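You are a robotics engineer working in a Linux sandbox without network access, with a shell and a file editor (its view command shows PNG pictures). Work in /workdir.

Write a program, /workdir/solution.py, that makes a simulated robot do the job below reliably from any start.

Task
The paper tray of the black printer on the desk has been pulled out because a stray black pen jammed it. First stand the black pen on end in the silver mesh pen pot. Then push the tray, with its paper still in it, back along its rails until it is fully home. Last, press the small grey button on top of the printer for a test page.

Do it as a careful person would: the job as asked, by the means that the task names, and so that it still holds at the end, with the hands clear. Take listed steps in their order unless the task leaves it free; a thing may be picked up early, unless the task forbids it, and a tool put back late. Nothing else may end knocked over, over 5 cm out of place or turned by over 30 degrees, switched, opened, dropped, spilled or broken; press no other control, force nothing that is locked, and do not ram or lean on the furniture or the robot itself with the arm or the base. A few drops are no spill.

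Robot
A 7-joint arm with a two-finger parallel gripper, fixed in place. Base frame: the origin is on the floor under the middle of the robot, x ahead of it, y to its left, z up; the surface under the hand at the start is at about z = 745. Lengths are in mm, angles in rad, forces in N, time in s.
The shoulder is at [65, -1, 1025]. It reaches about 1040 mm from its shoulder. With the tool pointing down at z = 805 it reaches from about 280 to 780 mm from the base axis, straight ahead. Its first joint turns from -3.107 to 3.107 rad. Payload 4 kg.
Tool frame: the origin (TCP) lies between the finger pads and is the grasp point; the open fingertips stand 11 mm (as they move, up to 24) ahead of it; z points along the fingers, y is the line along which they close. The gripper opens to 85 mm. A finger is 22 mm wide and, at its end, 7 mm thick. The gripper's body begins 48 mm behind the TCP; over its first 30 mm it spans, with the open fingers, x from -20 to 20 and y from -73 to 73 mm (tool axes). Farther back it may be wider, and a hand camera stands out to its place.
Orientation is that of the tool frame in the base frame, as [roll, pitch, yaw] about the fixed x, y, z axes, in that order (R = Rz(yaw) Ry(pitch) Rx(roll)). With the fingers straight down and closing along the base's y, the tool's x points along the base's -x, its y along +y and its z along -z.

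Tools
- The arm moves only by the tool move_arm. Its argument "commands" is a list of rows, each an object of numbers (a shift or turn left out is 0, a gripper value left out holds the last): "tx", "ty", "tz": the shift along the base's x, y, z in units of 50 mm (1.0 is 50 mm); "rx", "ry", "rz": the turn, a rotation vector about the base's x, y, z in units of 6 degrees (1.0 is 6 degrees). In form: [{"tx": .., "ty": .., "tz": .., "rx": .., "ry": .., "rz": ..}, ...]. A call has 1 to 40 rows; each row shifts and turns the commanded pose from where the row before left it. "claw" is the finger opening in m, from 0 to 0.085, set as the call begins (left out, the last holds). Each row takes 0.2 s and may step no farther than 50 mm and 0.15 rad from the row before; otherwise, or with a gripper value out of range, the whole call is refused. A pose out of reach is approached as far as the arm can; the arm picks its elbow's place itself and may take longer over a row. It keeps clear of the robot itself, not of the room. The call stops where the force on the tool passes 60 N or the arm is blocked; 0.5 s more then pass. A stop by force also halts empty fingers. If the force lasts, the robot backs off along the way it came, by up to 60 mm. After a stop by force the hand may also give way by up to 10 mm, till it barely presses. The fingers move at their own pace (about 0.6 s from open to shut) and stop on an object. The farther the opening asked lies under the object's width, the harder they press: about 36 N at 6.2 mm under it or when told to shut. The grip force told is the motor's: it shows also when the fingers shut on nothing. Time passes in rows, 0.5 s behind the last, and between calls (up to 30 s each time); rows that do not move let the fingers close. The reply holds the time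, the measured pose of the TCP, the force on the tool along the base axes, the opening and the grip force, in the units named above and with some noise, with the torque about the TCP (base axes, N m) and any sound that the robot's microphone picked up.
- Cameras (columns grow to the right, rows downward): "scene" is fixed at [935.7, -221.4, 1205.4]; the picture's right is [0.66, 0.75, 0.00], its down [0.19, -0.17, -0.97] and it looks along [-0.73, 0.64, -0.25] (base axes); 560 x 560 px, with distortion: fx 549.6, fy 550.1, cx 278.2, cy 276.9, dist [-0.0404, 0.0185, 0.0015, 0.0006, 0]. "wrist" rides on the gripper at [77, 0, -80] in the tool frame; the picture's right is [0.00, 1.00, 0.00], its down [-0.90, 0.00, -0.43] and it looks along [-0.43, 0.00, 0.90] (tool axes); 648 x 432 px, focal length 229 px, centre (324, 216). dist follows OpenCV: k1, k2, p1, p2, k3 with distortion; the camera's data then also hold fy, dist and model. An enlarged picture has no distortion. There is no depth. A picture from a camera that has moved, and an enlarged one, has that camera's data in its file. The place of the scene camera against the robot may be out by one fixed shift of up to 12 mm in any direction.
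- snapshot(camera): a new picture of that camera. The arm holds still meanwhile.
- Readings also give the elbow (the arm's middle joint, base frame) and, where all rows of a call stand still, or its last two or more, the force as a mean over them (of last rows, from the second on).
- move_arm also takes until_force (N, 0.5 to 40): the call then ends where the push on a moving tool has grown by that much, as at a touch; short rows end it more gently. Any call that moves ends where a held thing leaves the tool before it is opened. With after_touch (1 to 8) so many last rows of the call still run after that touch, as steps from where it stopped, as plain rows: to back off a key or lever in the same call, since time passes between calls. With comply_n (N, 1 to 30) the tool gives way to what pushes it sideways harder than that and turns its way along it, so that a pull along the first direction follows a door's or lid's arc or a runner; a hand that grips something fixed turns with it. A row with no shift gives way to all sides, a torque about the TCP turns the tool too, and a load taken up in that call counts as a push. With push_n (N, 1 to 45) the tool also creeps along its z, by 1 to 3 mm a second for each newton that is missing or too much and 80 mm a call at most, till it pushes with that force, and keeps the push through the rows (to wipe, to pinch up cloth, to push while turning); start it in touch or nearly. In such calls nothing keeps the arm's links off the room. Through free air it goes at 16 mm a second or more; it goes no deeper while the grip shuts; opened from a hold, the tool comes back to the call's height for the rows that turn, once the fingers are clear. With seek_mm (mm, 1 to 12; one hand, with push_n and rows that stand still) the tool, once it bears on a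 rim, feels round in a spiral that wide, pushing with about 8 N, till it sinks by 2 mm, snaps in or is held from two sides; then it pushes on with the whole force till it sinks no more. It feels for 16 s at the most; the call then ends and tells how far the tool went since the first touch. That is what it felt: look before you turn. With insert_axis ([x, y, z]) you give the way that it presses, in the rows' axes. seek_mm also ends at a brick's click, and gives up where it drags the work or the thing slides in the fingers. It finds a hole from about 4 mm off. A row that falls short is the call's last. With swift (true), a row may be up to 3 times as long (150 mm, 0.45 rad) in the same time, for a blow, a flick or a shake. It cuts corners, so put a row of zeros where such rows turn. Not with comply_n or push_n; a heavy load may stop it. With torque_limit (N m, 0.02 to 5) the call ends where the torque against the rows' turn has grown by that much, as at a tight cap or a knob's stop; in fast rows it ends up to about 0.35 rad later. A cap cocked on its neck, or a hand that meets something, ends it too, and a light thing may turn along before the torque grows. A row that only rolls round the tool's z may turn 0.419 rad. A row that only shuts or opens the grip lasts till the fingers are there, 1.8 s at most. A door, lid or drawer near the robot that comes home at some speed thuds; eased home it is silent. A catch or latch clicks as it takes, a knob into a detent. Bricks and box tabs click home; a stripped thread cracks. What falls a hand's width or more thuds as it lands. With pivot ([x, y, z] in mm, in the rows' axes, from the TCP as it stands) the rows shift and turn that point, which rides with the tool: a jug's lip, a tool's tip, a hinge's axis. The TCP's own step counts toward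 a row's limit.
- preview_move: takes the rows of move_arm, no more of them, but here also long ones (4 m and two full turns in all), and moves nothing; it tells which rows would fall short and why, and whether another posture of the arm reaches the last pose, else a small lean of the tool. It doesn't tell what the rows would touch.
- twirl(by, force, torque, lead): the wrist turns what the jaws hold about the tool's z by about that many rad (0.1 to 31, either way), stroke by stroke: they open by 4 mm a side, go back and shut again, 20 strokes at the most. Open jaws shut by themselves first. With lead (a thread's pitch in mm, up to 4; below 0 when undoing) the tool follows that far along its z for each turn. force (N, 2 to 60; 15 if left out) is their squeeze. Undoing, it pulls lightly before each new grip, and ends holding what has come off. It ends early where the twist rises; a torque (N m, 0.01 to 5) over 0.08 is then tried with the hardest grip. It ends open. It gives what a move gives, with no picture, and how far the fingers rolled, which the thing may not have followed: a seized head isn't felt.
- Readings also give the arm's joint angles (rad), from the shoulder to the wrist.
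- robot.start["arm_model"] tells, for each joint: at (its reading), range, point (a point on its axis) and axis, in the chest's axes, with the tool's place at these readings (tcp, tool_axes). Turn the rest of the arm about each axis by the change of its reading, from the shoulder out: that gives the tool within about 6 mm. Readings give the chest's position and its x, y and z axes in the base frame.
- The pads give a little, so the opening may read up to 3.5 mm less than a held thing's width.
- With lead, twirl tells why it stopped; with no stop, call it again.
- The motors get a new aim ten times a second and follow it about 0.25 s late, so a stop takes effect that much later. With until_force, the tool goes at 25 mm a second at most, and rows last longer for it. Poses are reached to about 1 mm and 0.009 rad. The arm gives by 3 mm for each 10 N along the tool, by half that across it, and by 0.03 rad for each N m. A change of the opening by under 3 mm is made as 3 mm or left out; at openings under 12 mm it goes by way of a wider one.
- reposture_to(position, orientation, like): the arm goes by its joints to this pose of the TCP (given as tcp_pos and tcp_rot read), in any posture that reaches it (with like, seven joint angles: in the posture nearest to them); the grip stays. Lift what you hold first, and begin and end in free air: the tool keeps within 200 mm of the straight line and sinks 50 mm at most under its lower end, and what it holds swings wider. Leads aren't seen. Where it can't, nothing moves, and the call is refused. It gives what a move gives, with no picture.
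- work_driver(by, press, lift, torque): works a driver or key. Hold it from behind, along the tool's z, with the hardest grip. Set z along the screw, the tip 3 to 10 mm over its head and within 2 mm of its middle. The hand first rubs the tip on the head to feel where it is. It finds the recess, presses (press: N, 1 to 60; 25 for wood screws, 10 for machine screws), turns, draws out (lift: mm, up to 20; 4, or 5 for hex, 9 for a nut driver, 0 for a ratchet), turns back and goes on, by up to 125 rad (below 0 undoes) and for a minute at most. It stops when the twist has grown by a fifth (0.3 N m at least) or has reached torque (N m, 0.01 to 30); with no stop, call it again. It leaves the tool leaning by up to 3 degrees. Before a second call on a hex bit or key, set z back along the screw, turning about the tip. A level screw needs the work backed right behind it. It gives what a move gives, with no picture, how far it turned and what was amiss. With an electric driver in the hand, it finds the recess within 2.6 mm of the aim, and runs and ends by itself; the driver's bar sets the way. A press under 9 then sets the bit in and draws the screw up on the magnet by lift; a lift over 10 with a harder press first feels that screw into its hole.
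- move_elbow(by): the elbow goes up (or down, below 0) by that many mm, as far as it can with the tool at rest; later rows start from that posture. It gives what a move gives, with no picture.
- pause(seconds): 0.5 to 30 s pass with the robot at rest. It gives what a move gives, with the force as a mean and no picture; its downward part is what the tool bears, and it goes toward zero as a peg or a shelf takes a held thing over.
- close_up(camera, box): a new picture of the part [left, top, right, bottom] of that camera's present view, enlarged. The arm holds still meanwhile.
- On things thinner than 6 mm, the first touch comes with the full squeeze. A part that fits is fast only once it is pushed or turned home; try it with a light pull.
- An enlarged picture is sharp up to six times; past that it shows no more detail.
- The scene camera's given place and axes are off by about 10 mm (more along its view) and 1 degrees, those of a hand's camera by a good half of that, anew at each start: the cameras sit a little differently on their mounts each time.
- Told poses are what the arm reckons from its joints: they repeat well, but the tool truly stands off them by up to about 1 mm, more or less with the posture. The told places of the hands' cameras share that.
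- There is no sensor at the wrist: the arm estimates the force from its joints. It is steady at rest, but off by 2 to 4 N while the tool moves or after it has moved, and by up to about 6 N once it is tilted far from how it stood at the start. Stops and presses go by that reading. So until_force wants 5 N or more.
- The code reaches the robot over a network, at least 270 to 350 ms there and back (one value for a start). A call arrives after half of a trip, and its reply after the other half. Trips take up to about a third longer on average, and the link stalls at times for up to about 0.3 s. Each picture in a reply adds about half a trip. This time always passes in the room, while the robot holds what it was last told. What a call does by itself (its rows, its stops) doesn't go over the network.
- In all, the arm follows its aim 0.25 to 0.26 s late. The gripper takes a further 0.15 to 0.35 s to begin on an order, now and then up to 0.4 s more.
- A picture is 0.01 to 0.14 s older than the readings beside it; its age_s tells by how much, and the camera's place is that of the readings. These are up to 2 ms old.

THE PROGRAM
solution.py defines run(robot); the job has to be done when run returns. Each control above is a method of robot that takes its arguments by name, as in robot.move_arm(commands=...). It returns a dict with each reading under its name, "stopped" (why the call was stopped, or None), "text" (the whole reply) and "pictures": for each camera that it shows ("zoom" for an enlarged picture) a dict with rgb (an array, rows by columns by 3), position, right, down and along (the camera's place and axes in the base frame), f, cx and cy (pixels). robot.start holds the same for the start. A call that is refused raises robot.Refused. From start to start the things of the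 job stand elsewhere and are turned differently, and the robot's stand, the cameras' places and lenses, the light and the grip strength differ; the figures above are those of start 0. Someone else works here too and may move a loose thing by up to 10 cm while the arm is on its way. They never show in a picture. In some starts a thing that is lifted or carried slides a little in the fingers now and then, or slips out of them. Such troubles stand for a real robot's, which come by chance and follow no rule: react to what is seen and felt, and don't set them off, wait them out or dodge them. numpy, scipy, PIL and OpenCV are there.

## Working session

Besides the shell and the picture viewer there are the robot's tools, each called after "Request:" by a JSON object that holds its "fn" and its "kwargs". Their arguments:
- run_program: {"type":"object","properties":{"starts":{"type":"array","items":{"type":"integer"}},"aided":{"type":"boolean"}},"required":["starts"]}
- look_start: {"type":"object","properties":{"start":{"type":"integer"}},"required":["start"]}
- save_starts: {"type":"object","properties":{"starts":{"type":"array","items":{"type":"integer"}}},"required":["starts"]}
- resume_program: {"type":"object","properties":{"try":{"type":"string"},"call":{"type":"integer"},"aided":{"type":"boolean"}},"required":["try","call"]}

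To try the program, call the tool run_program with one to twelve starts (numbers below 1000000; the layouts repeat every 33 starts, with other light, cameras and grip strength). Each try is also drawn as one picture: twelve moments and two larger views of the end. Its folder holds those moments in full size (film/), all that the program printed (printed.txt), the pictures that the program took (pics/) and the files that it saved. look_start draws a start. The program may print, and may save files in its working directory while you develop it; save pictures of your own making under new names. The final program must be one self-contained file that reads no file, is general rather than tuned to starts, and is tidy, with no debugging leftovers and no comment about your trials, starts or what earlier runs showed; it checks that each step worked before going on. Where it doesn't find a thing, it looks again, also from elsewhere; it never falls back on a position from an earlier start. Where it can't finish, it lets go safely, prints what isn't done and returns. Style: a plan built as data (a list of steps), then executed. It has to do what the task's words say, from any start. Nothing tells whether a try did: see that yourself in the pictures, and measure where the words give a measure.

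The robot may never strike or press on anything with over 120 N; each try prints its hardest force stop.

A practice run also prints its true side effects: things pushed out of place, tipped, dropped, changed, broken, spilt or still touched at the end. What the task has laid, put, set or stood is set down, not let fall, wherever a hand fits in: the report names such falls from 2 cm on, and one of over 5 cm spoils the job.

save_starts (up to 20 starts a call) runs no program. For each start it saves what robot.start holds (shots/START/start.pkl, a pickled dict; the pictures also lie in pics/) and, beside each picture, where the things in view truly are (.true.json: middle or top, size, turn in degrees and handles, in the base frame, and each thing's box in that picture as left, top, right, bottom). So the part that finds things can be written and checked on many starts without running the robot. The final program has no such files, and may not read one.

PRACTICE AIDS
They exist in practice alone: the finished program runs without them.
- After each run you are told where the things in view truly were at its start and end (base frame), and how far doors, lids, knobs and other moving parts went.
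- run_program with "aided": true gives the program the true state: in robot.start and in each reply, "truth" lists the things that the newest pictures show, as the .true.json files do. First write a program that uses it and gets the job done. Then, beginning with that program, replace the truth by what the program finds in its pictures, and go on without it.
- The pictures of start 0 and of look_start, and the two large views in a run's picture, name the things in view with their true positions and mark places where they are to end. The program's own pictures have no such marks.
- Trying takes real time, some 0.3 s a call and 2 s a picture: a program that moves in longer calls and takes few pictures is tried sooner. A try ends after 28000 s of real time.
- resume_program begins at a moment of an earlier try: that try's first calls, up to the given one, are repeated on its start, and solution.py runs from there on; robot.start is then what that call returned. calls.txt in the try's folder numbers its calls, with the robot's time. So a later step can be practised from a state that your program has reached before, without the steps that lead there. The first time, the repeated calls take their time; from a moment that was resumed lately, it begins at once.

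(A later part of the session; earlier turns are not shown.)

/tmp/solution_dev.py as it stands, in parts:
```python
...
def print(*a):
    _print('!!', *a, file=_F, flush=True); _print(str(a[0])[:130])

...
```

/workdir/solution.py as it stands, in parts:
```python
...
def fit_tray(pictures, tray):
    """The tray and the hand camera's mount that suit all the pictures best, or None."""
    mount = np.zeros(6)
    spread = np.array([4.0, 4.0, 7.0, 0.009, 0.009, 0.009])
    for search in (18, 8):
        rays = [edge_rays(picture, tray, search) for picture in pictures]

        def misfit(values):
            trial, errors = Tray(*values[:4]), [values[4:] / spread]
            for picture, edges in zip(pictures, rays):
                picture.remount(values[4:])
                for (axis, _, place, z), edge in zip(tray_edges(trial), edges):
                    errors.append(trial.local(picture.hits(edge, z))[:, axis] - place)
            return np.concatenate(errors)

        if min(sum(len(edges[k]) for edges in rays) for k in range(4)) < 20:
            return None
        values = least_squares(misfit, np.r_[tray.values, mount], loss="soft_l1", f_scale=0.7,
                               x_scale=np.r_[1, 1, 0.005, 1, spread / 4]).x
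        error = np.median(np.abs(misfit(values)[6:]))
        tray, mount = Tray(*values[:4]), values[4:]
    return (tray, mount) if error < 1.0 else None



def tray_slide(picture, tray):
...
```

```bash
cd /workdir && sed -n 830,1224p solution.py
```

```text
                 for more in (0, 0.1, -0.1, 0.2, -0.2, 0.35, -0.35)]
        self.travel(max(poses, key=lambda pose: min(self.arm.ease(pose), 0.7)))
        return self.look()

    def holds_pen(self):
        return self.grasp is not None and 5 < self.arm.width < 16

    def shape(self, opening=None):
        """Points on the hand and on what it holds, in the tool frame."""
        hand = hand_points(self.arm.width if opening is None else opening)
        return np.vstack([hand, pen_points(self.grasp)]) if self.holds_pen() else hand

    def clearance(self, points):
        """The least distance of the points from the tray, the printer and the pot."""
        if self.tray is None:
            return points[..., 2].min() - BUTTON_Z
        nearest = self.tray.distance(points).min()
        return nearest if self.pot is None else min(nearest, pot_distance(self.pot, points, self.pen_in_pot).min())

    def travel(self, *goals, opening=None):
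        """Go through the goals by the lowest way that keeps the hand and the pen clear."""
        arm, shape = self.arm, self.shape(opening)
        if self.clearance(placed(arm.pose, shape)) > 60 and arm.pose.p[2] > BUTTON_Z:
            arm.settle()
        given = [arm.pose, *goals]
        wanted = min(25, *(self.clearance(placed(pose, shape)) for pose in given)) - 2
        ease = min(0.1, *map(arm.ease, given)) - 0.1
        detours = sorted(itertools.product(DESK_Z + np.arange(120, 400, 40), (0, 40, 90, 160)), key=sum)
        for room, (height, back) in itertools.product((wanted, min(wanted, 2)), detours):
            way = [arm.drawn_up(pose, height, back) for pose in given[:2]] + given[1:]
            poses = arm.route(way, 15)
            if (min(map(arm.ease, poses)) > ease
                    and self.clearance(np.vstack([placed(pose, shape) for pose in poses])) > room):
                claw = {} if opening is None else {"claw": opening / 1000}
                return arm.go(*way, **claw)
        raise Failure("there is no free way")

    def places_round(self, near, radius):
        """Places on the desk all round the robot, those near the given point first."""
        angles = np.radians(np.arange(-120, 121, 40))
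        ring = [at_height(self.arm.shoulder + radius * heading(angle), DESK_Z) for angle in angles]
        return sorted(ring, key=lambda place: np.linalg.norm(level(place - near)))

    def paper_middle(self):
        return self.tray.world([0, self.tray.face / 2 - 5, PAPER_Z])

    # The tray and the pot.

    def tray_pictures(self):
        """Pictures in which to seek the tray: those of the start, then new ones from all round."""
        start = self.robot.start
        yield [Picture(start["pictures"]["scene"]), Picture(start["pictures"]["wrist"], None, self.arm.pose)]
        for place in self.places_round(self.arm.pose.p, 520):
            yield [self.view(place, 520, 0.3, 0.0)]

    def find_tray(self):
        for pictures in self.tray_pictures():
            found = [paper for picture in pictures for paper in papers(picture, self.arm.shoulder, 950, 3.0)]
            for score, outline in sorted(found, key=lambda paper: -paper[0])[:3]:
                middle = outline.mean(axis=0)
                if score > 0.7 and np.linalg.norm(level(middle - self.arm.shoulder)) < 850:
                    for spin in (np.sign(self.arm.present_spin()) * 1.6, 0.0):
                        self.tray = rough_tray(self.view(middle, 400, 0.3, spin), middle)
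                        if self.tray is not None:
                            return
        raise Failure("the tray is not in sight")

    def measure_tray(self):
        """Fit the tray and the hand camera's mount to pictures from several sides."""
        side = 1 if self.arm.present_spin() > 0 else -1
        pictures = []
        for distance, lean, spin in ((380, 0.3, 1.6), (330, 0.25, 0.0), (340, 0.25, -1.5), (330, 0.55, 0.7)):
            pictures.append(self.view(self.paper_middle(), distance, lean, side * spin))
        fit = fit_tray(pictures, self.tray)
        if fit is None:
            raise Failure("the tray's edges do not fit")
        self.tray, self.mount = fit

    def track_tray(self):
        """See where along its rails the tray has got to."""
        slide = tray_slide(self.view(self.tray.world([0, 70, PAPER_Z]), 300, 0.0), self.tray)
        if slide is None:
            raise Failure("the paper's front edge is not in sight")
        self.tray, self.tray_touched = self.tray.pushed(slide), False

    def find_pot(self):
        """Look for the pot where it last stood, or else from the tray outwards."""
        front = self.tray.world([0, -150, DESK_Z])
        places = [front] + self.places_round(front, 430)
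        for place in places if self.pot is None else [self.pot] + places:
            pot = pot_in(self.view(at_height(place, POT_RIM_Z), 290), place, 260)
            if pot is not None:
                self.pot = pot
                return
        raise Failure("the pen pot is not in sight")

    def look_into_pot(self):
        """Place the pot anew from close above; returns the picture."""
        for _ in range(3):
            picture = self.view(at_height(self.pot, POT_RIM_Z), 230, 0.1)
            pot = pot_in(picture, self.pot, 130)
            if pot is None:
                self.find_pot()
                continue
            moved, self.pot = np.linalg.norm(pot - self.pot), pot
            if moved < 30:
                return picture
        raise Failure("the pen pot does not stay in place")

    # The pen.

    def find_pen(self):
        """Look for the pen on the paper, in the pot and on the desk."""
        if self.holds_pen():
            self.lay_pen_down()
        elif self.grasp is not None:
            self.arm.grip(self.grasp.opening)
        self.pen, self.grasp, self.pen_in_pot = None, None, False
        middle = self.paper_middle()
        between = at_height((middle + self.pot) / 2, DESK_Z)
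        for lean, spin in ((0.25, None), (0.55, 0.0), (0.0, 0.0)):
            self.pen = lying_pen(self.view(middle, 300, lean, spin), self.tray, PAPER_Z, middle, 170)
            if self.pen is not None:
                return
            self.pen_in_pot = pen_stands(self.look_into_pot(), self.pot)
            if self.pen_in_pot:
                return
            for place in (self.pot, between):
                self.pen = lying_pen(self.view(place, 360, lean, spin), self.tray, DESK_Z, place, 330)
                if self.pen is not None:
                    return
        raise Failure("the pen is not in sight")

    def hover_over_pen(self):
        """Bring the open fingers over the pen, following it if it lies elsewhere; returns the grasp."""
        for _ in range(3):
            pen = self.pen
            grasp = cheapest(grasps(self.arm, self.clearance, pen, 1))
            if grasp is None and pen.floor == DESK_Z:
                grasp = cheapest(grasps(self.arm, self.clearance, pen, -1))
            if grasp is None:
                self.free_pen()
                raise Failure("the pen had to be freed first")
            self.travel(shifted(grasp.pose, HOVER * UP), opening=grasp.opening)
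            self.pen = seen = lying_pen(self.look(), self.tray, pen.floor, pen.centre, 150)
            if seen is None:
                break
            side, grip = np.cross(pen.axis, UP), placed(grasp.pose, grasp.grip)
            off = (seen.centre + seen.axis * ((grip - seen.centre) @ seen.axis) - grip) @ side
            if abs(off) < 3 and abs(seen.axis @ side) < 0.08 and np.linalg.norm(seen.centre - pen.centre) < 8:
                return grasp._replace(pose=shifted(grasp.pose, off * side))
        raise Failure("the pen has moved")

    def pick_pen(self):
        arm, grasp = self.arm, self.hover_over_pen()
        arm.go(shifted(grasp.pose, 14 * UP), step=15)
        above = arm.touch_down(14, 6)
        if above < 3:
            arm.follow([shifted(arm.pose, 1.2 * UP)])
            arm.grip(0)
            self.grasp = grasp
        self.lift()
        if not self.holds_pen():
            raise Failure("the fingers missed the pen")

    def lift(self):
        """Rise from the floor, first drawing whatever lies under the printer's face out of it."""
        depth = self.tray.local(placed(self.arm.pose, self.shape()))[:, 1].max()
        out = np.clip(depth + 20 - self.tray.face, 0, 80)
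        self.arm.step(8 * UP, 4 * UP - out * self.tray.inward, (HOVER - 12) * UP)

    def free_pen(self):
        """Pull a pen that cannot be grasped where it lies towards the open, or move the tray out of its way."""
        pen = self.pen
        goal = self.tray.world([0, 60, 0] if pen.floor == PAPER_Z else [0, -140, 0])
        self.tray_touched = True
        choice = cheapest(rakes(self.arm, self.clearance, pen, goal, 3.0))
        under_handle = pen.floor == DESK_Z and -90 < self.tray.local(pen.centre)[1] < 0
        if choice is None and pen.floor == PAPER_Z and self.tray.face < FACE_FARTHEST - 8:
            self.draw_tray_out()
        elif choice is None and under_handle and self.tray.face > 170:
            self.slide_tray_in(self.pushing(HANDLE_FRONT + 70, 0.0))
            self.leave_handle()
        else:
            choice = choice or cheapest(rakes(self.arm, self.clearance, pen, goal, 1.2))
            if choice is None:
                raise Failure("the pen is out of reach")
            self.rake(*choice)

    def rake(self, pose, pull):
        """Slide the shut fingertips down to the floor behind the pen and pull."""
        arm, ahead = self.arm, pose.R[:, 2]
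        self.travel(shifted(pose, -RAKE * ahead), opening=0)
        arm.go(shifted(pose, -22 * ahead), step=10)
        arm.feel(pose.p + 5 * ahead - arm.pose.p, 6, 1.0)
        arm.follow([shifted(arm.pose, 1.5 * UP)])
        arm.feel(pull, 15, 2.5)
        self.lift()

    def draw_tray_out(self):
        """Draw the tray out as far as it goes, by the inside of its front plate."""
        arm, tray = self.arm, self.tray
        R = leaning(-tray.inward, 0.0)
        pose = Pose(tray.world([0, PLATE_BACK + 10 + PAD_HALF, PAPER_Z + 10 + TIP]), R)
        self.travel(shifted(pose, 40 * UP), opening=0)
        arm.go(pose, step=10)
        arm.feel(-(10 + FACE_FARTHEST - tray.face) * tray.inward, 35, 1.5)
        self.tray = tray.pushed(min(tray.local(arm.pose.p)[1] - PAD_HALF - PLATE_BACK, 0))
        arm.step(6 * tray.inward, HOVER * UP)

    def lay_pen_down(self):
        """Lay the held pen on the middle of the paper and let go."""
        arm, middle = self.arm, self.tray.world([0, self.tray.face / 2 - 20, PAPER_Z + PEN_RADIUS])
        pose = cheapest(layings(arm, self.clearance, middle, self.grasp))
        if pose is None:
            raise Failure("there is no room to lay the pen down")
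        self.travel(shifted(pose, ABOVE_POT * UP))
        arm.feel((15 - ABOVE_POT) * UP, 7, 4.0)
        arm.touch_down(arm.pose.p[2] - pose.p[2], 8, 1.5)
        arm.follow([shifted(arm.pose, UP)])
        arm.grip(RELEASE)
        self.grasp = None
        self.lift()

    def carry_pen(self):
        """Turn the pen upright over the open desk, bring it over the pot and see how it sits in the fingers."""
        if not self.holds_pen():
            raise Failure("the pen has slipped out")
        self.stand = cheapest(placements(self.arm, self.tray, self.pot, self.grasp))
        if self.stand is None:
            raise Failure("the pot is out of reach")
        above = shifted(self.stand, ABOVE_POT * UP)
        before = shifted(above, 130 * unit(level(self.paper_middle() - self.pot)))
        roomy = self.arm.ease(before) > 0.2 and self.clearance(placed(before, self.shape())) > 25
        self.travel(*([before, above] if roomy else [above]))
        if pen_has_shifted(self.look(), pen_points(self.grasp)[-1], self.grasp.along):
            raise Failure("the pen has shifted in the fingers")

    def lower_pen(self):
        """Lower the pen until its foot rests on the pot's floor."""
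        arm, above = self.arm, self.arm.pose
        entered = arm.feel(-45 * UP, 7, 4.0) < 5 and self.holds_pen()
        pot = pot_in(self.look(), self.pot, 130, 0.45)
        if entered and (self.pot_rechecked or pot is not None and np.linalg.norm(pot - self.pot) < 20):
            arm.feel(-55 * UP, 7, 4.0)
            if self.holds_pen():
                left = arm.touch_down(arm.pose.p[2] - self.stand.p[2], 20)
                if left < 20 and self.holds_pen():
                    return
        arm.follow([above])
        if self.holds_pen():
            self.look_into_pot()
        self.pot_rechecked = self.holds_pen()
        raise Failure("the pen did not reach the pot's floor")

    def release_pen(self):
        arm = self.arm
        arm.follow([shifted(arm.pose, 1.5 * UP)])
        arm.grip(RELEASE)
        self.grasp = None
        arm.step(20 * UP - 40 * arm.pose.R[:, 2], 90 * UP, step=15)
        self.pen_in_pot = True
        if not pen_stands(self.look_into_pot(), self.pot):
            raise Failure("the pen does not stand in the pot")

    # The tray and the button.

    def pushing(self, y, pitch):
        """The pose with the back of the shut fingers against the handle, which is at y."""
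        R = leaning(-self.tray.inward, -pitch)
        return Pose(self.tray.world([0, y, HANDLE_Z]) - R @ FINGER_BACK, R)

    def handle_place(self):
        """Where along the rails the fingers bear on the handle."""
        return self.tray.local(placed(self.arm.pose, FINGER_BACK))[1]

    def slide_tray_in(self, goal):
        """Set the shut fingers against the handle and push it to the goal pose."""
        arm, hand = self.arm, hand_points(0)
        starts = [self.pushing(HANDLE_FRONT - 12, pitch) for pitch in (0.1, 0.0, -0.1, -0.2, -0.3, 0.38)]
        starts = starts[::-1] if self.tray.face < 50 else starts
        start = max(starts, key=lambda pose: min(pot_distance(self.pot, placed(pose, hand), True).min(), 20))
        self.travel(start, opening=0)
        for force in (22, 42):
            if arm.follow(arm.route([goal], 5), until_force=force):
                break

    def leave_handle(self):
        self.tray = self.tray.pushed(max(self.handle_place() - HANDLE_FRONT, 0))
        self.arm.step(-40 * self.tray.inward, step=15)

    def push_tray(self):
        """Push the tray in until its stop is felt at the place where it is home."""
        home = self.tray.face + HANDLE_HOME
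        self.slide_tray_in(self.pushing(home - 7, 0.38))
        for force in (15, 25, 42):
            stopped = self.arm.feel(30 * self.tray.inward, force, 0.8) > 0
            beyond = self.handle_place() - home
            if stopped and beyond > -1 or beyond > 8:
                break
        self.leave_handle()
        if not stopped or not -4 < beyond <= 8:
            raise Failure("the tray is not home")

    def find_button(self):
        expected = self.tray.world([BUTTON_X, self.tray.face + BUTTON_BEHIND, BUTTON_Z])
        for distance, lean, spin in ((200, 0.6, 0.0), (240, 0.45, 0.8), (240, 0.45, -0.8)):
            picture = self.view(expected, distance, lean, spin)
            self.button = button_in(picture, expected)
            if self.button is not None:
                if tray_lamp_lit(picture, self.tray, self.button):
                    raise Failure("the printer still shows the tray as open")
                return
        raise Failure("the button is not in sight")

    def press_button(self):
        arm = self.arm
        axes = [leaning(arm.outward(self.button), pitch) for pitch in np.radians(np.arange(15, 60, 5))]
        poses = [Pose(self.button - R @ CORNER, R) for R in axes]
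        pose = max(poses, key=lambda pose: min(arm.ease(shifted(pose, 30 * UP)), 0.3))
        for force in (10, 25, 40):
            self.travel(shifted(pose, 30 * UP), opening=0)
            arm.go(shifted(pose, 5 * UP), step=10)
            arm.feel(-(9 + force / 2) * UP, force, 0.75)
            clicked = "click" in (arm.state.get("heard") or "")
            arm.step(30 * UP)
            if clicked:
                return
            self.robot.pause(seconds=10)
            if page_printed(self.view(self.button, 200, 0.6, 0.0), self.tray):
                return
        raise Failure("the button did not click")

    def move_clear(self):
        """Let go of the pen if it is still held, and rise clear of everything."""
        if self.holds_pen():
            self.lay_pen_down()
        place = self.arm.shoulder + 470 * self.arm.outward(self.arm.pose.p)
        self.travel(self.arm.spun(at_height(place, BUTTON_Z + 150), -UP, np.clip(self.arm.present_spin(), -2, 2)))


# ---------------------------------------------------------------- the plan

Step = namedtuple("Step", "name action back_to tries wanted")


def always(job):
    return True


def pen_is_out(job):
    return not job.pen_in_pot


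def tray_was_touched(job):
    return job.tray_touched


PLAN = [
    Step("find the tray", Job.find_tray, "find the tray", 2, always),
    Step("measure the tray", Job.measure_tray, "find the tray", 3, always),
    Step("find the pen pot", Job.find_pot, "find the pen pot", 2, always),
    Step("look into the pen pot", Job.look_into_pot, "find the pen pot", 3, always),
    Step("see where the tray is", Job.track_tray, "find the tray", 3, tray_was_touched),
    Step("find the pen", Job.find_pen, "find the pen", 4, always),
    Step("pick up the pen", Job.pick_pen, "see where the tray is", 16, pen_is_out),
    Step("carry the pen to the pot", Job.carry_pen, "find the pen", 12, pen_is_out),
    Step("stand the pen on the pot's floor", Job.lower_pen, "carry the pen to the pot", 10, pen_is_out),
    Step("let go of the pen", Job.release_pen, "find the pen", 4, pen_is_out),
    Step("push the tray home", Job.push_tray, "push the tray home", 3, always),
    Step("find the button", Job.find_button, "push the tray home", 3, always),
    Step("press the button", Job.press_button, "find the button", 2, always),
]


def run(robot):
    job, names = Job(robot), [step.name for step in PLAN]
    failures, index = dict.fromkeys(names, 0), 0
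    while index < len(PLAN):
        step = PLAN[index]
        try:
            if step.wanted(job):
                step.action(job)
            index += 1
        except (Failure, robot.Refused) as trouble:
            print(f"Could not {step.name}: {trouble}.")
            failures[step.name] += 1
            if failures[step.name] >= step.tries:
                break
            index = names.index(step.back_to)
    try:
        job.move_clear()
    except (Failure, robot.Refused) as trouble:
        print(f"Could not move clear: {trouble}.")
    print("Not done: " + ", ".join(names[index:]) + "." if index < len(PLAN) else "The job is done.")
```

```bash
cd /workdir && cat build.py && ls dev && python - <<'E'
import re,ast
s=open('solution.py').read()
t=re.sub(r'\n{4,}','\n\n\n',s)
t=re.sub(r'(?<!\n)\n\n(# -{20,})',r'\n\n\n\1',t)
t=t.replace('else None\n\nPen = namedtuple','else None\n\n\nPen = namedtuple')
assert ast.dump(ast.parse(s))==ast.dump(ast.parse(t))
open('solution.py','w').write(t)
print(len(s.splitlines()),len(t.splitlines()))
E
python -m pyflakes solution.py 2>&1 | head; python -m pycodestyle --max-line-length=120 solution.py 2>&1 | head; cp solution.py final_v2.py; md5sum solution.py
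```

```text
import sys,re
src=''.join(open('dev/'+f).read() for f in('a_base.py','b_vision.py','c_vision.py','d_plan.py'))
if sys.argv[1:]==['final']:
    src=''.join(l for l in src.splitlines(True) if not re.match(r'\s*(LOG|DBG|KEEP)\(',l))
else: src+=open('dev/log.py').read()+''.join(open(f).read() for f in sys.argv[1:])
open('solution.py','w').write(src)
a_base.py
aided.py
b_vision.py
c_vision.py
d_plan.py
log.py
x_lift.py
x_mast.py
x_model.py
x_rel.py
x_resume.py
x_slip.py
x_trap.py
1224 1224
python3.13: No module named pyflakes
python3.13: No module named pycodestyle
1bd326e8ef7d05f00f6980079ea8e5a5  solution.py
```

Request:
{"fn": "run_program", "kwargs": {"starts": [501,537,574,610,646,682,718,754,790,826,862,898], "aided": false}}

```text
start 501: the program ran to its end; ended at 127 s after 48 calls; force stops 0; side effects: none; picture: runs/029_start501/film.png
truly, at the start (base frame, mm): pen middle [536.0, -404.0, 787.0], turned -50.0 degrees; pen pot middle [200.0, -400.0, 794.0], turned 0.0 degrees; laser printer paper tray middle [571.0, -440.0, 774.0], slid to 220.0 (shut 0.0, open 246.0); laser printer print button middle [725.0, -283.0, 964.0], slid to -0.0 (shut 0.0, open 3.0)
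truly, at the end (base frame, mm): pen middle [225.0, -399.0, 818.0], turned -177.0 degrees; pen pot middle [200.0, -400.0, 794.0], turned 0.0 degrees; laser printer paper tray middle [791.0, -440.0, 774.0], slid to 0.0 (shut 0.0, open 246.0); laser printer print button middle [725.0, -283.0, 964.0], slid to -0.0 (shut 0.0, open 3.0); computer power button middle [767.0, 32.0, 1055.0], slid to -0.0 (shut 0.0, open 3.0); tape dispenser middle [610.0, -150.0, 781.0], turned 80.0 degrees; invoice middle [420.0, 0.0, 746.0], turned 80.0 degrees; stapler arm middle [750.0, -129.0, 786.0], turned to -0.0 degrees (shut 0.0, open 9.0)
truly, parts that move: laser printer paper tray slides from 0 (shut) to 246 (open) mm: 220 at the start, -0 to 220 on the way, 0 at the end; laser printer print button slides from 0 (shut) to 3 (open) mm: -0 at the start, -0 to 3 on the way, -0 at the end; stapler arm turns from 0 (shut) to 9 (open) degrees: -0 at the start, -0 to -0 on the way, -0 at the end; computer power button slides from 0 (shut) to 3 (open) mm: -0 at the start, -0 to -0 on the way, -0 at the end
The job is done.

start 537: the program ran to its end; ended at 136 s after 53 calls; force stops 0; side effects: none; picture: runs/029_start537/film.png
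truly, at the start (base frame, mm): pen middle [428.0, 494.0, 787.0], turned -164.0 degrees; pen pot middle [350.0, 200.0, 794.0], turned 90.0 degrees; laser printer paper tray middle [390.0, 571.0, 774.0], slid to 220.0 (shut 0.0, open 246.0); laser printer print button middle [233.0, 725.0, 964.0], slid to -0.0 (shut 0.0, open 3.0)
truly, at the end (base frame, mm): pen middle [365.0, 180.0, 818.0], turned 140.0 degrees; pen pot middle [350.0, 200.0, 794.0], turned 90.0 degrees; laser printer paper tray middle [390.0, 791.0, 774.0], slid to 0.0 (shut 0.0, open 246.0); laser printer print button middle [233.0, 725.0, 964.0], slid to -0.0 (shut 0.0, open 3.0); tape dispenser middle [100.0, 610.0, 781.0], turned 170.0 degrees; computer power button middle [-82.0, 767.0, 1055.0], slid to -0.0 (shut 0.0, open 3.0); invoice middle [-50.0, 420.0, 746.0], turned 170.0 degrees
truly, parts that move: laser printer paper tray slides from 0 (shut) to 246 (open) mm: 220 at the start, -0 to 220 on the way, 0 at the end; laser printer print button slides from 0 (shut) to 3 (open) mm: -0 at the start, -0 to 3 on the way, -0 at the end; stapler arm turns from 0 (shut) to 9 (open) degrees: -0 at the start, -0 to -0 on the way, -0 at the end; computer power button slides from 0 (shut) to 3 (open) mm: -0 at the start, -0 to -0 on the way, -0 at the end
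The job is done.

start 574: the program ran to its end; ended at 161 s after 62 calls; force stops 0; side effects: none; picture: runs/029_start574/film.png
truly, at the start (base frame, mm): pen middle [440.0, 577.0, 787.0], turned 118.0 degrees; pen pot middle [450.0, 200.0, 794.0], turned 90.0 degrees; laser printer paper tray middle [490.0, 571.0, 774.0], slid to 220.0 (shut 0.0, open 246.0); laser printer print button middle [333.0, 725.0, 964.0], slid to -0.0 (shut 0.0, open 3.0); computer power button middle [18.0, 767.0, 1055.0], slid to -0.0 (shut 0.0, open 3.0); mobile phone middle [5.0, 342.0, 751.0], turned 90.0 degrees; invoice middle [50.0, 420.0, 746.0], turned 170.0 degrees
truly, at the end (base frame, mm): pen middle [465.0, 179.0, 818.0], turned 109.0 degrees; pen pot middle [450.0, 200.0, 794.0], turned 90.0 degrees; laser printer paper tray middle [490.0, 791.0, 774.0], slid to 0.0 (shut 0.0, open 246.0); laser printer print button middle [333.0, 725.0, 964.0], slid to -0.0 (shut 0.0, open 3.0); computer power button middle [18.0, 767.0, 1055.0], slid to -0.0 (shut 0.0, open 3.0); tape dispenser middle [200.0, 610.0, 781.0], turned 170.0 degrees; invoice middle [50.0, 420.0, 746.0], turned 170.0 degrees; mobile phone middle [5.0, 342.0, 751.0], turned 90.0 degrees
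truly, parts that move: laser printer paper tray slides from 0 (shut) to 246 (open) mm: 220 at the start, -0 to 220 on the way, 0 at the end; laser printer print button slides from 0 (shut) to 3 (open) mm: -0 at the start, -0 to 3 on the way, -0 at the end; computer power button slides from 0 (shut) to 3 (open) mm: -0 at the start, -0 to -0 on the way, -0 at the end; stapler arm turns from 0 (shut) to 9 (open) degrees: -0 at the start, -0 to -0 on the way, -0 at the end
Could not pick up the pen: the fingers missed the pen.
The job is done.

start 610: the program ran to its end; ended at 139 s after 53 calls; force stops 0; side effects: none; picture: runs/029_start610/film.png
truly, at the start (base frame, mm): pen middle [591.0, -493.0, 787.0], turned -16.0 degrees; pen pot middle [200.0, -400.0, 794.0], turned 0.0 degrees; laser printer paper tray middle [571.0, -440.0, 774.0], slid to 220.0 (shut 0.0, open 246.0); laser printer print button middle [725.0, -283.0, 964.0], slid to -0.0 (shut 0.0, open 3.0)
truly, at the end (base frame, mm): pen middle [177.0, -414.0, 819.0], turned 41.0 degrees; pen pot middle [200.0, -400.0, 794.0], turned 0.0 degrees; laser printer paper tray middle [791.0, -440.0, 774.0], slid to 0.0 (shut 0.0, open 246.0); laser printer print button middle [725.0, -283.0, 964.0], slid to -0.0 (shut 0.0, open 3.0); tape dispenser middle [610.0, -150.0, 781.0], turned 80.0 degrees; invoice middle [420.0, 0.0, 746.0], turned 80.0 degrees; stapler arm middle [750.0, -129.0, 786.0], turned to -0.0 degrees (shut 0.0, open 9.0)
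truly, parts that move: laser printer paper tray slides from 0 (shut) to 246 (open) mm: 220 at the start, -0 to 220 on the way, 0 at the end; laser printer print button slides from 0 (shut) to 3 (open) mm: -0 at the start, -0 to 3 on the way, -0 at the end; stapler arm turns from 0 (shut) to 9 (open) degrees: -0 at the start, -0 to -0 on the way, -0 at the end
The job is done.

start 646: the program ran to its end; ended at 159 s after 63 calls; force stops 0; side effects: none; picture: runs/029_start646/film.png
truly, at the start (base frame, mm): pen middle [548.0, 563.0, 787.0], turned 116.0 degrees; pen pot middle [450.0, 200.0, 794.0], turned 90.0 degrees; laser printer paper tray middle [490.0, 571.0, 774.0], slid to 220.0 (shut 0.0, open 246.0); laser printer print button middle [333.0, 725.0, 964.0], slid to -0.0 (shut 0.0, open 3.0); invoice middle [50.0, 420.0, 746.0], turned 170.0 degrees; tape dispenser middle [200.0, 610.0, 781.0], turned 170.0 degrees; mobile phone middle [5.0, 342.0, 751.0], turned 90.0 degrees
truly, at the end (base frame, mm): pen middle [467.0, 180.0, 819.0], turned 135.0 degrees; pen pot middle [450.0, 200.0, 794.0], turned 90.0 degrees; laser printer paper tray middle [490.0, 791.0, 774.0], slid to 0.0 (shut 0.0, open 246.0); laser printer print button middle [333.0, 725.0, 964.0], slid to -0.0 (shut 0.0, open 3.0); computer power button middle [18.0, 767.0, 1055.0], slid to -0.0 (shut 0.0, open 3.0); tape dispenser middle [200.0, 610.0, 781.0], turned 170.0 degrees; invoice middle [50.0, 420.0, 746.0], turned 170.0 degrees; mobile phone middle [5.0, 342.0, 751.0], turned 90.0 degrees
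truly, parts that move: laser printer paper tray slides from 0 (shut) to 246 (open) mm: 220 at the start, -0 to 220 on the way, 0 at the end; laser printer print button slides from 0 (shut) to 3 (open) mm: -0 at the start, -0 to 3 on the way, -0 at the end; stapler arm turns from 0 (shut) to 9 (open) degrees: -0 at the start, -0 to -0 on the way, -0 at the end; computer power button slides from 0 (shut) to 3 (open) mm: -0 at the start, -0 to -0 on the way, -0 at the end
Could not pick up the pen: the fingers missed the pen.
The job is done.

start 682: the program ran to its end; ended at 142 s after 54 calls; force stops 0; side effects: none; picture: runs/029_start682/film.png
truly, at the start (base frame, mm): pen middle [366.0, 606.0, 787.0], turned 112.0 degrees; pen pot middle [350.0, 200.0, 794.0], turned 90.0 degrees; laser printer paper tray middle [390.0, 571.0, 774.0], slid to 220.0 (shut 0.0, open 246.0); laser printer print button middle [233.0, 725.0, 964.0], slid to -0.0 (shut 0.0, open 3.0); mobile phone middle [-95.0, 342.0, 751.0], turned 90.0 degrees; invoice middle [-50.0, 420.0, 746.0], turned 170.0 degrees; computer power button middle [-82.0, 767.0, 1055.0], slid to -0.0 (shut 0.0, open 3.0)
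truly, at the end (base frame, mm): pen middle [367.0, 180.0, 819.0], turned 135.0 degrees; pen pot middle [350.0, 200.0, 794.0], turned 90.0 degrees; laser printer paper tray middle [390.0, 791.0, 774.0], slid to 0.0 (shut 0.0, open 246.0); laser printer print button middle [233.0, 725.0, 964.0], slid to -0.0 (shut 0.0, open 3.0); tape dispenser middle [100.0, 610.0, 781.0], turned 170.0 degrees; computer power button middle [-82.0, 767.0, 1055.0], slid to -0.0 (shut 0.0, open 3.0); invoice middle [-50.0, 420.0, 746.0], turned 170.0 degrees
truly, parts that move: laser printer paper tray slides from 0 (shut) to 246 (open) mm: 220 at the start, -0 to 220 on the way, 0 at the end; laser printer print button slides from 0 (shut) to 3 (open) mm: -0 at the start, -0 to 3 on the way, -0 at the end; computer power button slides from 0 (shut) to 3 (open) mm: -0 at the start, -0 to -0 on the way, -0 at the end; stapler arm turns from 0 (shut) to 9 (open) degrees: -0 at the start, -0 to -0 on the way, -0 at the end
The job is done.

start 718: the program ran to its end; ended at 163 s after 65 calls; force stops 0; side effects: none; picture: runs/029_start718/film.png
truly, at the start (base frame, mm): pen middle [419.0, 565.0, 787.0], turned -35.0 degrees; pen pot middle [350.0, 200.0, 794.0], turned 90.0 degrees; laser printer paper tray middle [390.0, 571.0, 774.0], slid to 220.0 (shut 0.0, open 246.0); laser printer print button middle [233.0, 725.0, 964.0], slid to -0.0 (shut 0.0, open 3.0); invoice middle [-50.0, 420.0, 746.0], turned 170.0 degrees; mobile phone middle [-95.0, 342.0, 751.0], turned 90.0 degrees; tape dispenser middle [100.0, 610.0, 781.0], turned 170.0 degrees
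truly, at the end (base frame, mm): pen middle [356.0, 175.0, 819.0], turned -77.0 degrees; pen pot middle [350.0, 200.0, 794.0], turned 90.0 degrees; laser printer paper tray middle [390.0, 791.0, 774.0], slid to 0.0 (shut 0.0, open 246.0); laser printer print button middle [233.0, 725.0, 964.0], slid to -0.0 (shut 0.0, open 3.0); tape dispenser middle [100.0, 610.0, 781.0], turned 170.0 degrees; computer power button middle [-82.0, 767.0, 1055.0], slid to -0.0 (shut 0.0, open 3.0); invoice middle [-50.0, 420.0, 746.0], turned 170.0 degrees
truly, parts that move: laser printer paper tray slides from 0 (shut) to 246 (open) mm: 220 at the start, -0 to 220 on the way, 0 at the end; laser printer print button slides from 0 (shut) to 3 (open) mm: -0 at the start, -0 to 3 on the way, -0 at the end; stapler arm turns from 0 (shut) to 9 (open) degrees: -0 at the start, -0 to -0 on the way, -0 at the end; computer power button slides from 0 (shut) to 3 (open) mm: -0 at the start, -0 to -0 on the way, -0 at the end
Could not carry the pen to the pot: the arm stopped in row 9: the held thing left the tool.
The job is done.

start 754: the program ran to its end; ended at 135 s after 51 calls; force stops 0; side effects: none; picture: runs/029_start754/film.png
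truly, at the start (base frame, mm): pen middle [341.0, 547.0, 787.0], turned -104.0 degrees; pen pot middle [350.0, 200.0, 794.0], turned 90.0 degrees; laser printer paper tray middle [390.0, 571.0, 774.0], slid to 220.0 (shut 0.0, open 246.0); laser printer print button middle [233.0, 725.0, 964.0], slid to -0.0 (shut 0.0, open 3.0)
truly, at the end (base frame, mm): pen middle [363.0, 178.0, 818.0], turned -52.0 degrees; pen pot middle [350.0, 200.0, 794.0], turned 90.0 degrees; laser printer paper tray middle [390.0, 791.0, 774.0], slid to 0.0 (shut 0.0, open 246.0); laser printer print button middle [233.0, 725.0, 964.0], slid to -0.0 (shut 0.0, open 3.0); tape dispenser middle [100.0, 610.0, 781.0], turned 170.0 degrees; computer power button middle [-82.0, 767.0, 1055.0], slid to -0.0 (shut 0.0, open 3.0); invoice middle [-50.0, 420.0, 746.0], turned 170.0 degrees
truly, parts that move: laser printer paper tray slides from 0 (shut) to 246 (open) mm: 220 at the start, -0 to 220 on the way, 0 at the end; laser printer print button slides from 0 (shut) to 3 (open) mm: -0 at the start, -0 to 3 on the way, -0 at the end; stapler arm turns from 0 (shut) to 9 (open) degrees: -0 at the start, -0 to -0 on the way, -0 at the end; computer power button slides from 0 (shut) to 3 (open) mm: -0 at the start, -0 to -0 on the way, -0 at the end
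The job is done.

start 790: the program ran to its end; ended at 175 s after 67 calls; force stops 0; side effects: none; picture: runs/029_start790/film.png
truly, at the start (base frame, mm): pen middle [389.0, 534.0, 787.0], turned -45.0 degrees; pen pot middle [350.0, 200.0, 794.0], turned 90.0 degrees; laser printer paper tray middle [390.0, 571.0, 774.0], slid to 220.0 (shut 0.0, open 246.0); laser printer print button middle [233.0, 725.0, 964.0], slid to -0.0 (shut 0.0, open 3.0)
truly, at the end (base frame, mm): pen middle [368.0, 181.0, 820.0], turned -52.0 degrees; pen pot middle [350.0, 200.0, 794.0], turned 90.0 degrees; laser printer paper tray middle [390.0, 791.0, 774.0], slid to 0.0 (shut 0.0, open 246.0); laser printer print button middle [233.0, 725.0, 964.0], slid to -0.0 (shut 0.0, open 3.0); tape dispenser middle [100.0, 610.0, 781.0], turned 170.0 degrees; computer power button middle [-82.0, 767.0, 1055.0], slid to -0.0 (shut 0.0, open 3.0); invoice middle [-50.0, 420.0, 746.0], turned 170.0 degrees
truly, parts that move: laser printer paper tray slides from 0 (shut) to 246 (open) mm: 220 at the start, -0 to 220 on the way, 0 at the end; laser printer print button slides from 0 (shut) to 3 (open) mm: -0 at the start, -0 to 3 on the way, -0 at the end; stapler arm turns from 0 (shut) to 9 (open) degrees: -0 at the start, -0 to -0 on the way, -0 at the end; computer power button slides from 0 (shut) to 3 (open) mm: -0 at the start, -0 to -0 on the way, -0 at the end
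Could not pick up the pen: the fingers missed the pen.
The job is done.

start 826: the program ran to its end; ended at 142 s after 54 calls; force stops 0; side effects: none; picture: runs/029_start826/film.png
truly, at the start (base frame, mm): pen middle [425.0, 581.0, 787.0], turned 165.0 degrees; pen pot middle [350.0, 200.0, 794.0], turned 90.0 degrees; laser printer paper tray middle [390.0, 571.0, 774.0], slid to 220.0 (shut 0.0, open 246.0); laser printer print button middle [233.0, 725.0, 964.0], slid to -0.0 (shut 0.0, open 3.0)
truly, at the end (base frame, mm): pen middle [331.0, 217.0, 819.0], turned 135.0 degrees; pen pot middle [350.0, 200.0, 794.0], turned 90.0 degrees; laser printer paper tray middle [390.0, 791.0, 774.0], slid to 0.0 (shut 0.0, open 246.0); laser printer print button middle [233.0, 725.0, 964.0], slid to -0.0 (shut 0.0, open 3.0); tape dispenser middle [100.0, 610.0, 781.0], turned 170.0 degrees; computer power button middle [-82.0, 767.0, 1055.0], slid to -0.0 (shut 0.0, open 3.0); invoice middle [-50.0, 420.0, 746.0], turned 170.0 degrees
truly, parts that move: laser printer paper tray slides from 0 (shut) to 246 (open) mm: 220 at the start, -0 to 220 on the way, 0 at the end; laser printer print button slides from 0 (shut) to 3 (open) mm: -0 at the start, -0 to 3 on the way, -0 at the end; stapler arm turns from 0 (shut) to 9 (open) degrees: -0 at the start, -0 to -0 on the way, -0 at the end; computer power button slides from 0 (shut) to 3 (open) mm: -0 at the start, -0 to -0 on the way, -0 at the end
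The job is done.

start 862: the program ran to its end; ended at 4 s after 3 calls; force stops 0; side effects: none; picture: runs/029_start862/film.png
truly, at the start (base frame, mm): pen middle [422.0, 567.0, 787.0], turned -27.0 degrees; pen pot middle [350.0, 250.0, 794.0], turned 90.0 degrees; laser printer paper tray middle [390.0, 621.0, 774.0], slid to 220.0 (shut 0.0, open 246.0); laser printer print button middle [233.0, 775.0, 964.0], slid to -0.0 (shut 0.0, open 3.0); mobile phone middle [-95.0, 392.0, 751.0], turned 90.0 degrees; invoice middle [-50.0, 470.0, 746.0], turned 170.0 degrees
truly, at the end (base frame, mm): pen middle [422.0, 567.0, 787.0], turned -27.0 degrees; pen pot middle [350.0, 250.0, 794.0], turned 90.0 degrees; laser printer paper tray middle [390.0, 621.0, 774.0], slid to 220.0 (shut 0.0, open 246.0); laser printer print button middle [233.0, 775.0, 964.0], slid to -0.0 (shut 0.0, open 3.0); mobile phone middle [-95.0, 392.0, 751.0], turned 90.0 degrees; invoice middle [-50.0, 470.0, 746.0], turned 170.0 degrees
truly, parts that move: laser printer paper tray slides from 0 (shut) to 246 (open) mm: 220 at the start, 220 to 220 on the way, 220 at the end; laser printer print button slides from 0 (shut) to 3 (open) mm: -0 at the start, -0 to -0 on the way, -0 at the end
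Could not find the tray: the arm stopped in row 3: the arm was blocked (arm near the robot's body).
Could not find the tray: the arm stopped in row 3: the arm was blocked (arm near the robot's body).
Could not move clear: the arm stopped in row 2: the arm was blocked (arm near the robot's body).
Not done: find the tray, measure the tray, find the pen pot, look into the pen pot, see where the tray is, find the pen, pick up the pen, carry the pen to the pot, stand the pen on the pot's floor, let go of the pen, push the tray home, find the button, press the button.

start 898: the program ran to its end; ended at 128 s after 50 calls; force stops 0; side effects: none; picture: runs/029_start898/film.png
truly, at the start (base frame, mm): pen middle [555.0, -414.0, 787.0], turned -102.0 degrees; pen pot middle [200.0, -350.0, 794.0], turned 0.0 degrees; laser printer paper tray middle [571.0, -390.0, 774.0], slid to 220.0 (shut 0.0, open 246.0); laser printer print button middle [725.0, -233.0, 964.0], slid to -0.0 (shut 0.0, open 3.0)
truly, at the end (base frame, mm): pen middle [222.0, -338.0, 818.0], turned -134.0 degrees; pen pot middle [200.0, -350.0, 794.0], turned 0.0 degrees; laser printer paper tray middle [791.0, -390.0, 774.0], slid to 0.0 (shut 0.0, open 246.0); laser printer print button middle [725.0, -233.0, 964.0], slid to -0.0 (shut 0.0, open 3.0); computer power button middle [767.0, 82.0, 1055.0], slid to -0.0 (shut 0.0, open 3.0); tape dispenser middle [610.0, -100.0, 781.0], turned 80.0 degrees; stapler arm middle [750.0, -79.0, 786.0], turned to -0.0 degrees (shut 0.0, open 9.0); invoice middle [420.0, 50.0, 746.0], turned 80.0 degrees
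truly, parts that move: laser printer paper tray slides from 0 (shut) to 246 (open) mm: 220 at the start, -0 to 220 on the way, 0 at the end; laser printer print button slides from 0 (shut) to 3 (open) mm: -0 at the start, -0 to 3 on the way, -0 at the end; stapler arm turns from 0 (shut) to 9 (open) degrees: -0 at the start, -0 to -0 on the way, -0 at the end; computer power button slides from 0 (shut) to 3 (open) mm: -0 at the start, -0 to -0 on the way, -0 at the end
The job is done.
```

```bash
cd /workdir && ls runs/029_start862 runs/029_start862/* | head -40; cat runs/029_start862/calls.txt | cut -c1-900; cat dev/x_mast.py; cat dev/log.py
```

```text
runs/029_start862/calls.txt
runs/029_start862/film.png
runs/029_start862/printed.txt
runs/029_start862/solution.py

runs/029_start862:
calls.txt
film
film.png
pics
printed.txt
solution.py

runs/029_start862/film:
00_0s.png
01_0s.png
02_0s.png
03_0s.png
04_0s.png
05_0s.png
06_4s.png
07_4s.png
08_4s.png
09_4s.png
10_4s.png
11_4s.png

runs/029_start862/pics:
000_scene.json
000_scene.png
000_wrist.json
000_wrist.png
1 1.4 s move_arm
2 2.9 s move_arm
3 4.1 s move_arm

def run(robot):
    job = Job(robot); arm = job.arm
    target = np.array([-60., 170, 1520])
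    for p in ([330., -330, 1380], [520., 330, 1400]):
        p = np.array(p); z = unit(target - p)
        x = unit(UP - z * z[2]); R = np.column_stack([x, np.cross(z, x), z])
        try:
            arm.state = robot.reposture_to(position=p.tolist(), orientation=Rotation.from_matrix(R).as_euler('xyz').tolist())
        except robot.Refused as e:
            _print(str(e)[:300]); continue
        _print(arm.state['joint angles'], arm.state['stopped'])
        job.look()

import pickle, sys, traceback
SHOTS = []
_F = open('log.txt', 'w')
_print = print
_D = {}
def DBG(**k):
    k.pop('potmap', None); _D.update(k)
def LOG(arm, rows=None, options=None):
    if isinstance(arm, str):
        _print('#', arm, {k: (np.round(v, 2).tolist() if k != 'n' else v) for k, v in _D.items()} or '', file=_F, flush=True); _D.clear(); return
    s = arm.state
    extra = {k: str(s[k])[:90] for k in ('stopped', 'heard') if s.get(k)}
    _print(f"  t={s['time']} n={len(rows)} {options} p={s['tcp_pos']} F={s['ft_force']} w={s['width']} g={s['finger_force']} q={np.round(s['joint angles'],2).tolist()} ez={s['elbow'][2]:.0f} {extra or ''}", file=_F, flush=True)
def KEEP(job, reply=None):
    arm = job.arm
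    if reply is None and 'truth' not in arm.robot.start: return
    reply = reply or arm.robot.snapshot(camera='wrist')
    name = '_'.join(f.name for f in traceback.extract_stack()[-4:-1] if f.name not in ('look', 'view', 'run'))
    pic = dict(reply['pictures']['wrist'])
    pic['rgb'] = cv2.imencode('.png', pic['rgb'])[1]
    SHOTS.append(dict(name=name, pic=pic, pose=tuple(arm.pose), width=arm.width, truth=reply.get('truth'), mount=job.mount, tray=job.tray and job.tray.values, pot=job.pot, grasp=job.grasp and tuple(job.grasp)[1:]))
    o = f'@ {len(SHOTS) - 1} {name} w={arm.width}'
    for t in reply.get('truth') or []:
        if t['name'] == 'pen':
            o += f" pen {t['centre']} {t['yaw']} {t['tilt']}"
            if job.grasp:
                g = job.grasp; c = (t['centre'] - arm.pose.p) @ arm.pose.R - g.grip - (g.length - 71) * g.along
                o += f" inhand along {c @ g.along:.1f} side {c[1]:.1f} out {c @ np.cross(g.along, [0, 1, 0]):.1f} tilt exp {np.degrees(np.arcsin(-(arm.pose.R @ g.along)[2])):.0f}"
        if t['name'] == 'pen pot': o += f" pot {t['centre']}"
    _print(o, file=_F, flush=True)
    pickle.dump(SHOTS, open('shots.pkl', 'wb'))
def print(*a):
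    _print('!!', *a, file=_F, flush=True); _print(str(a[0])[:130])
```

View /workdir/runs/029_start862/film.png

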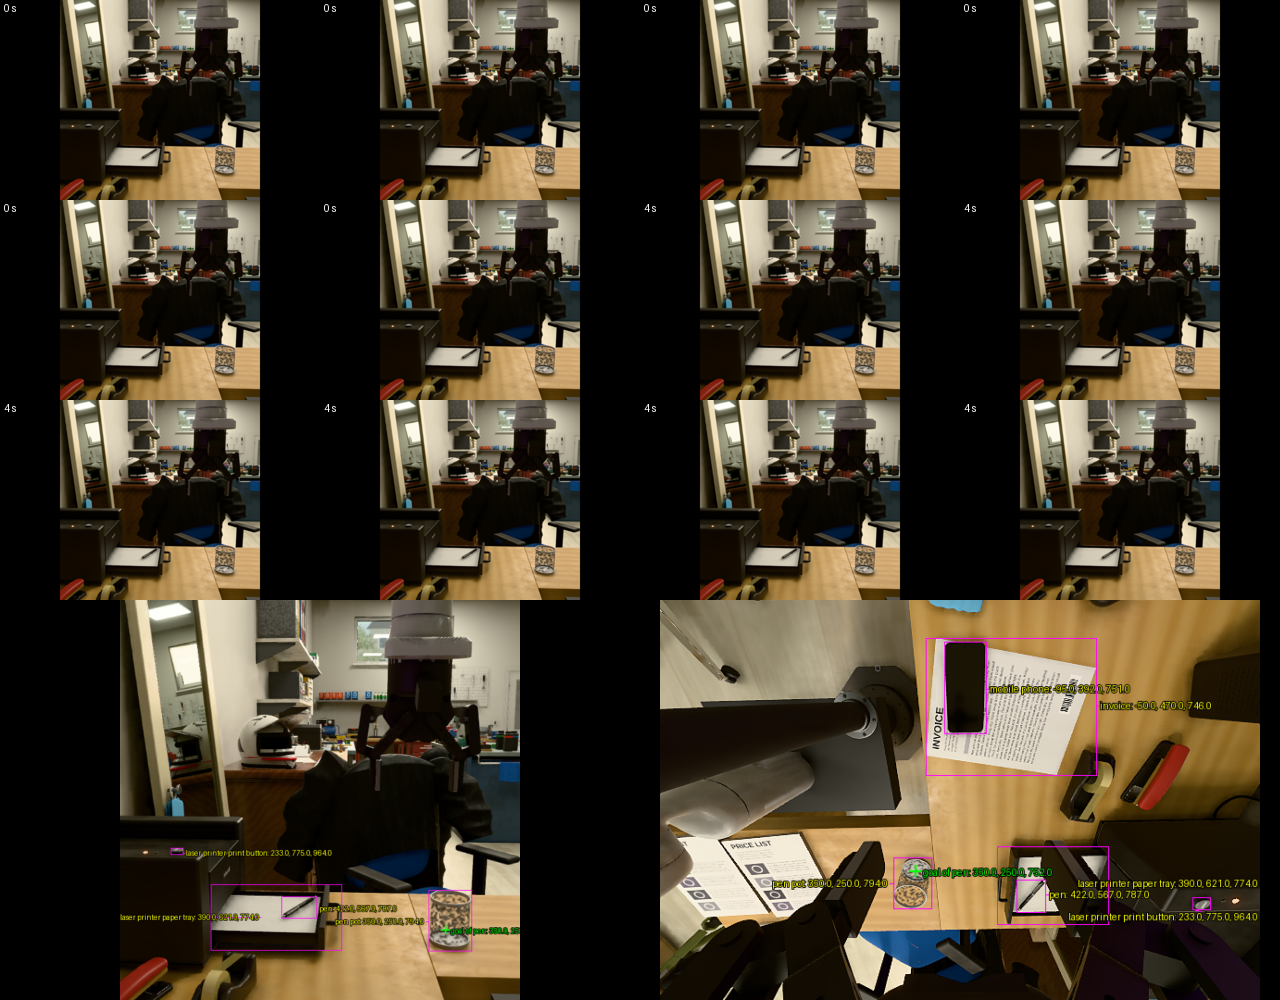

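Request:
{"fn": "save_starts", "kwargs": {"starts": [862]}}

```text
shots/862: start.pkl, pics/000_scene.true.json, pics/000_wrist.true.json
```

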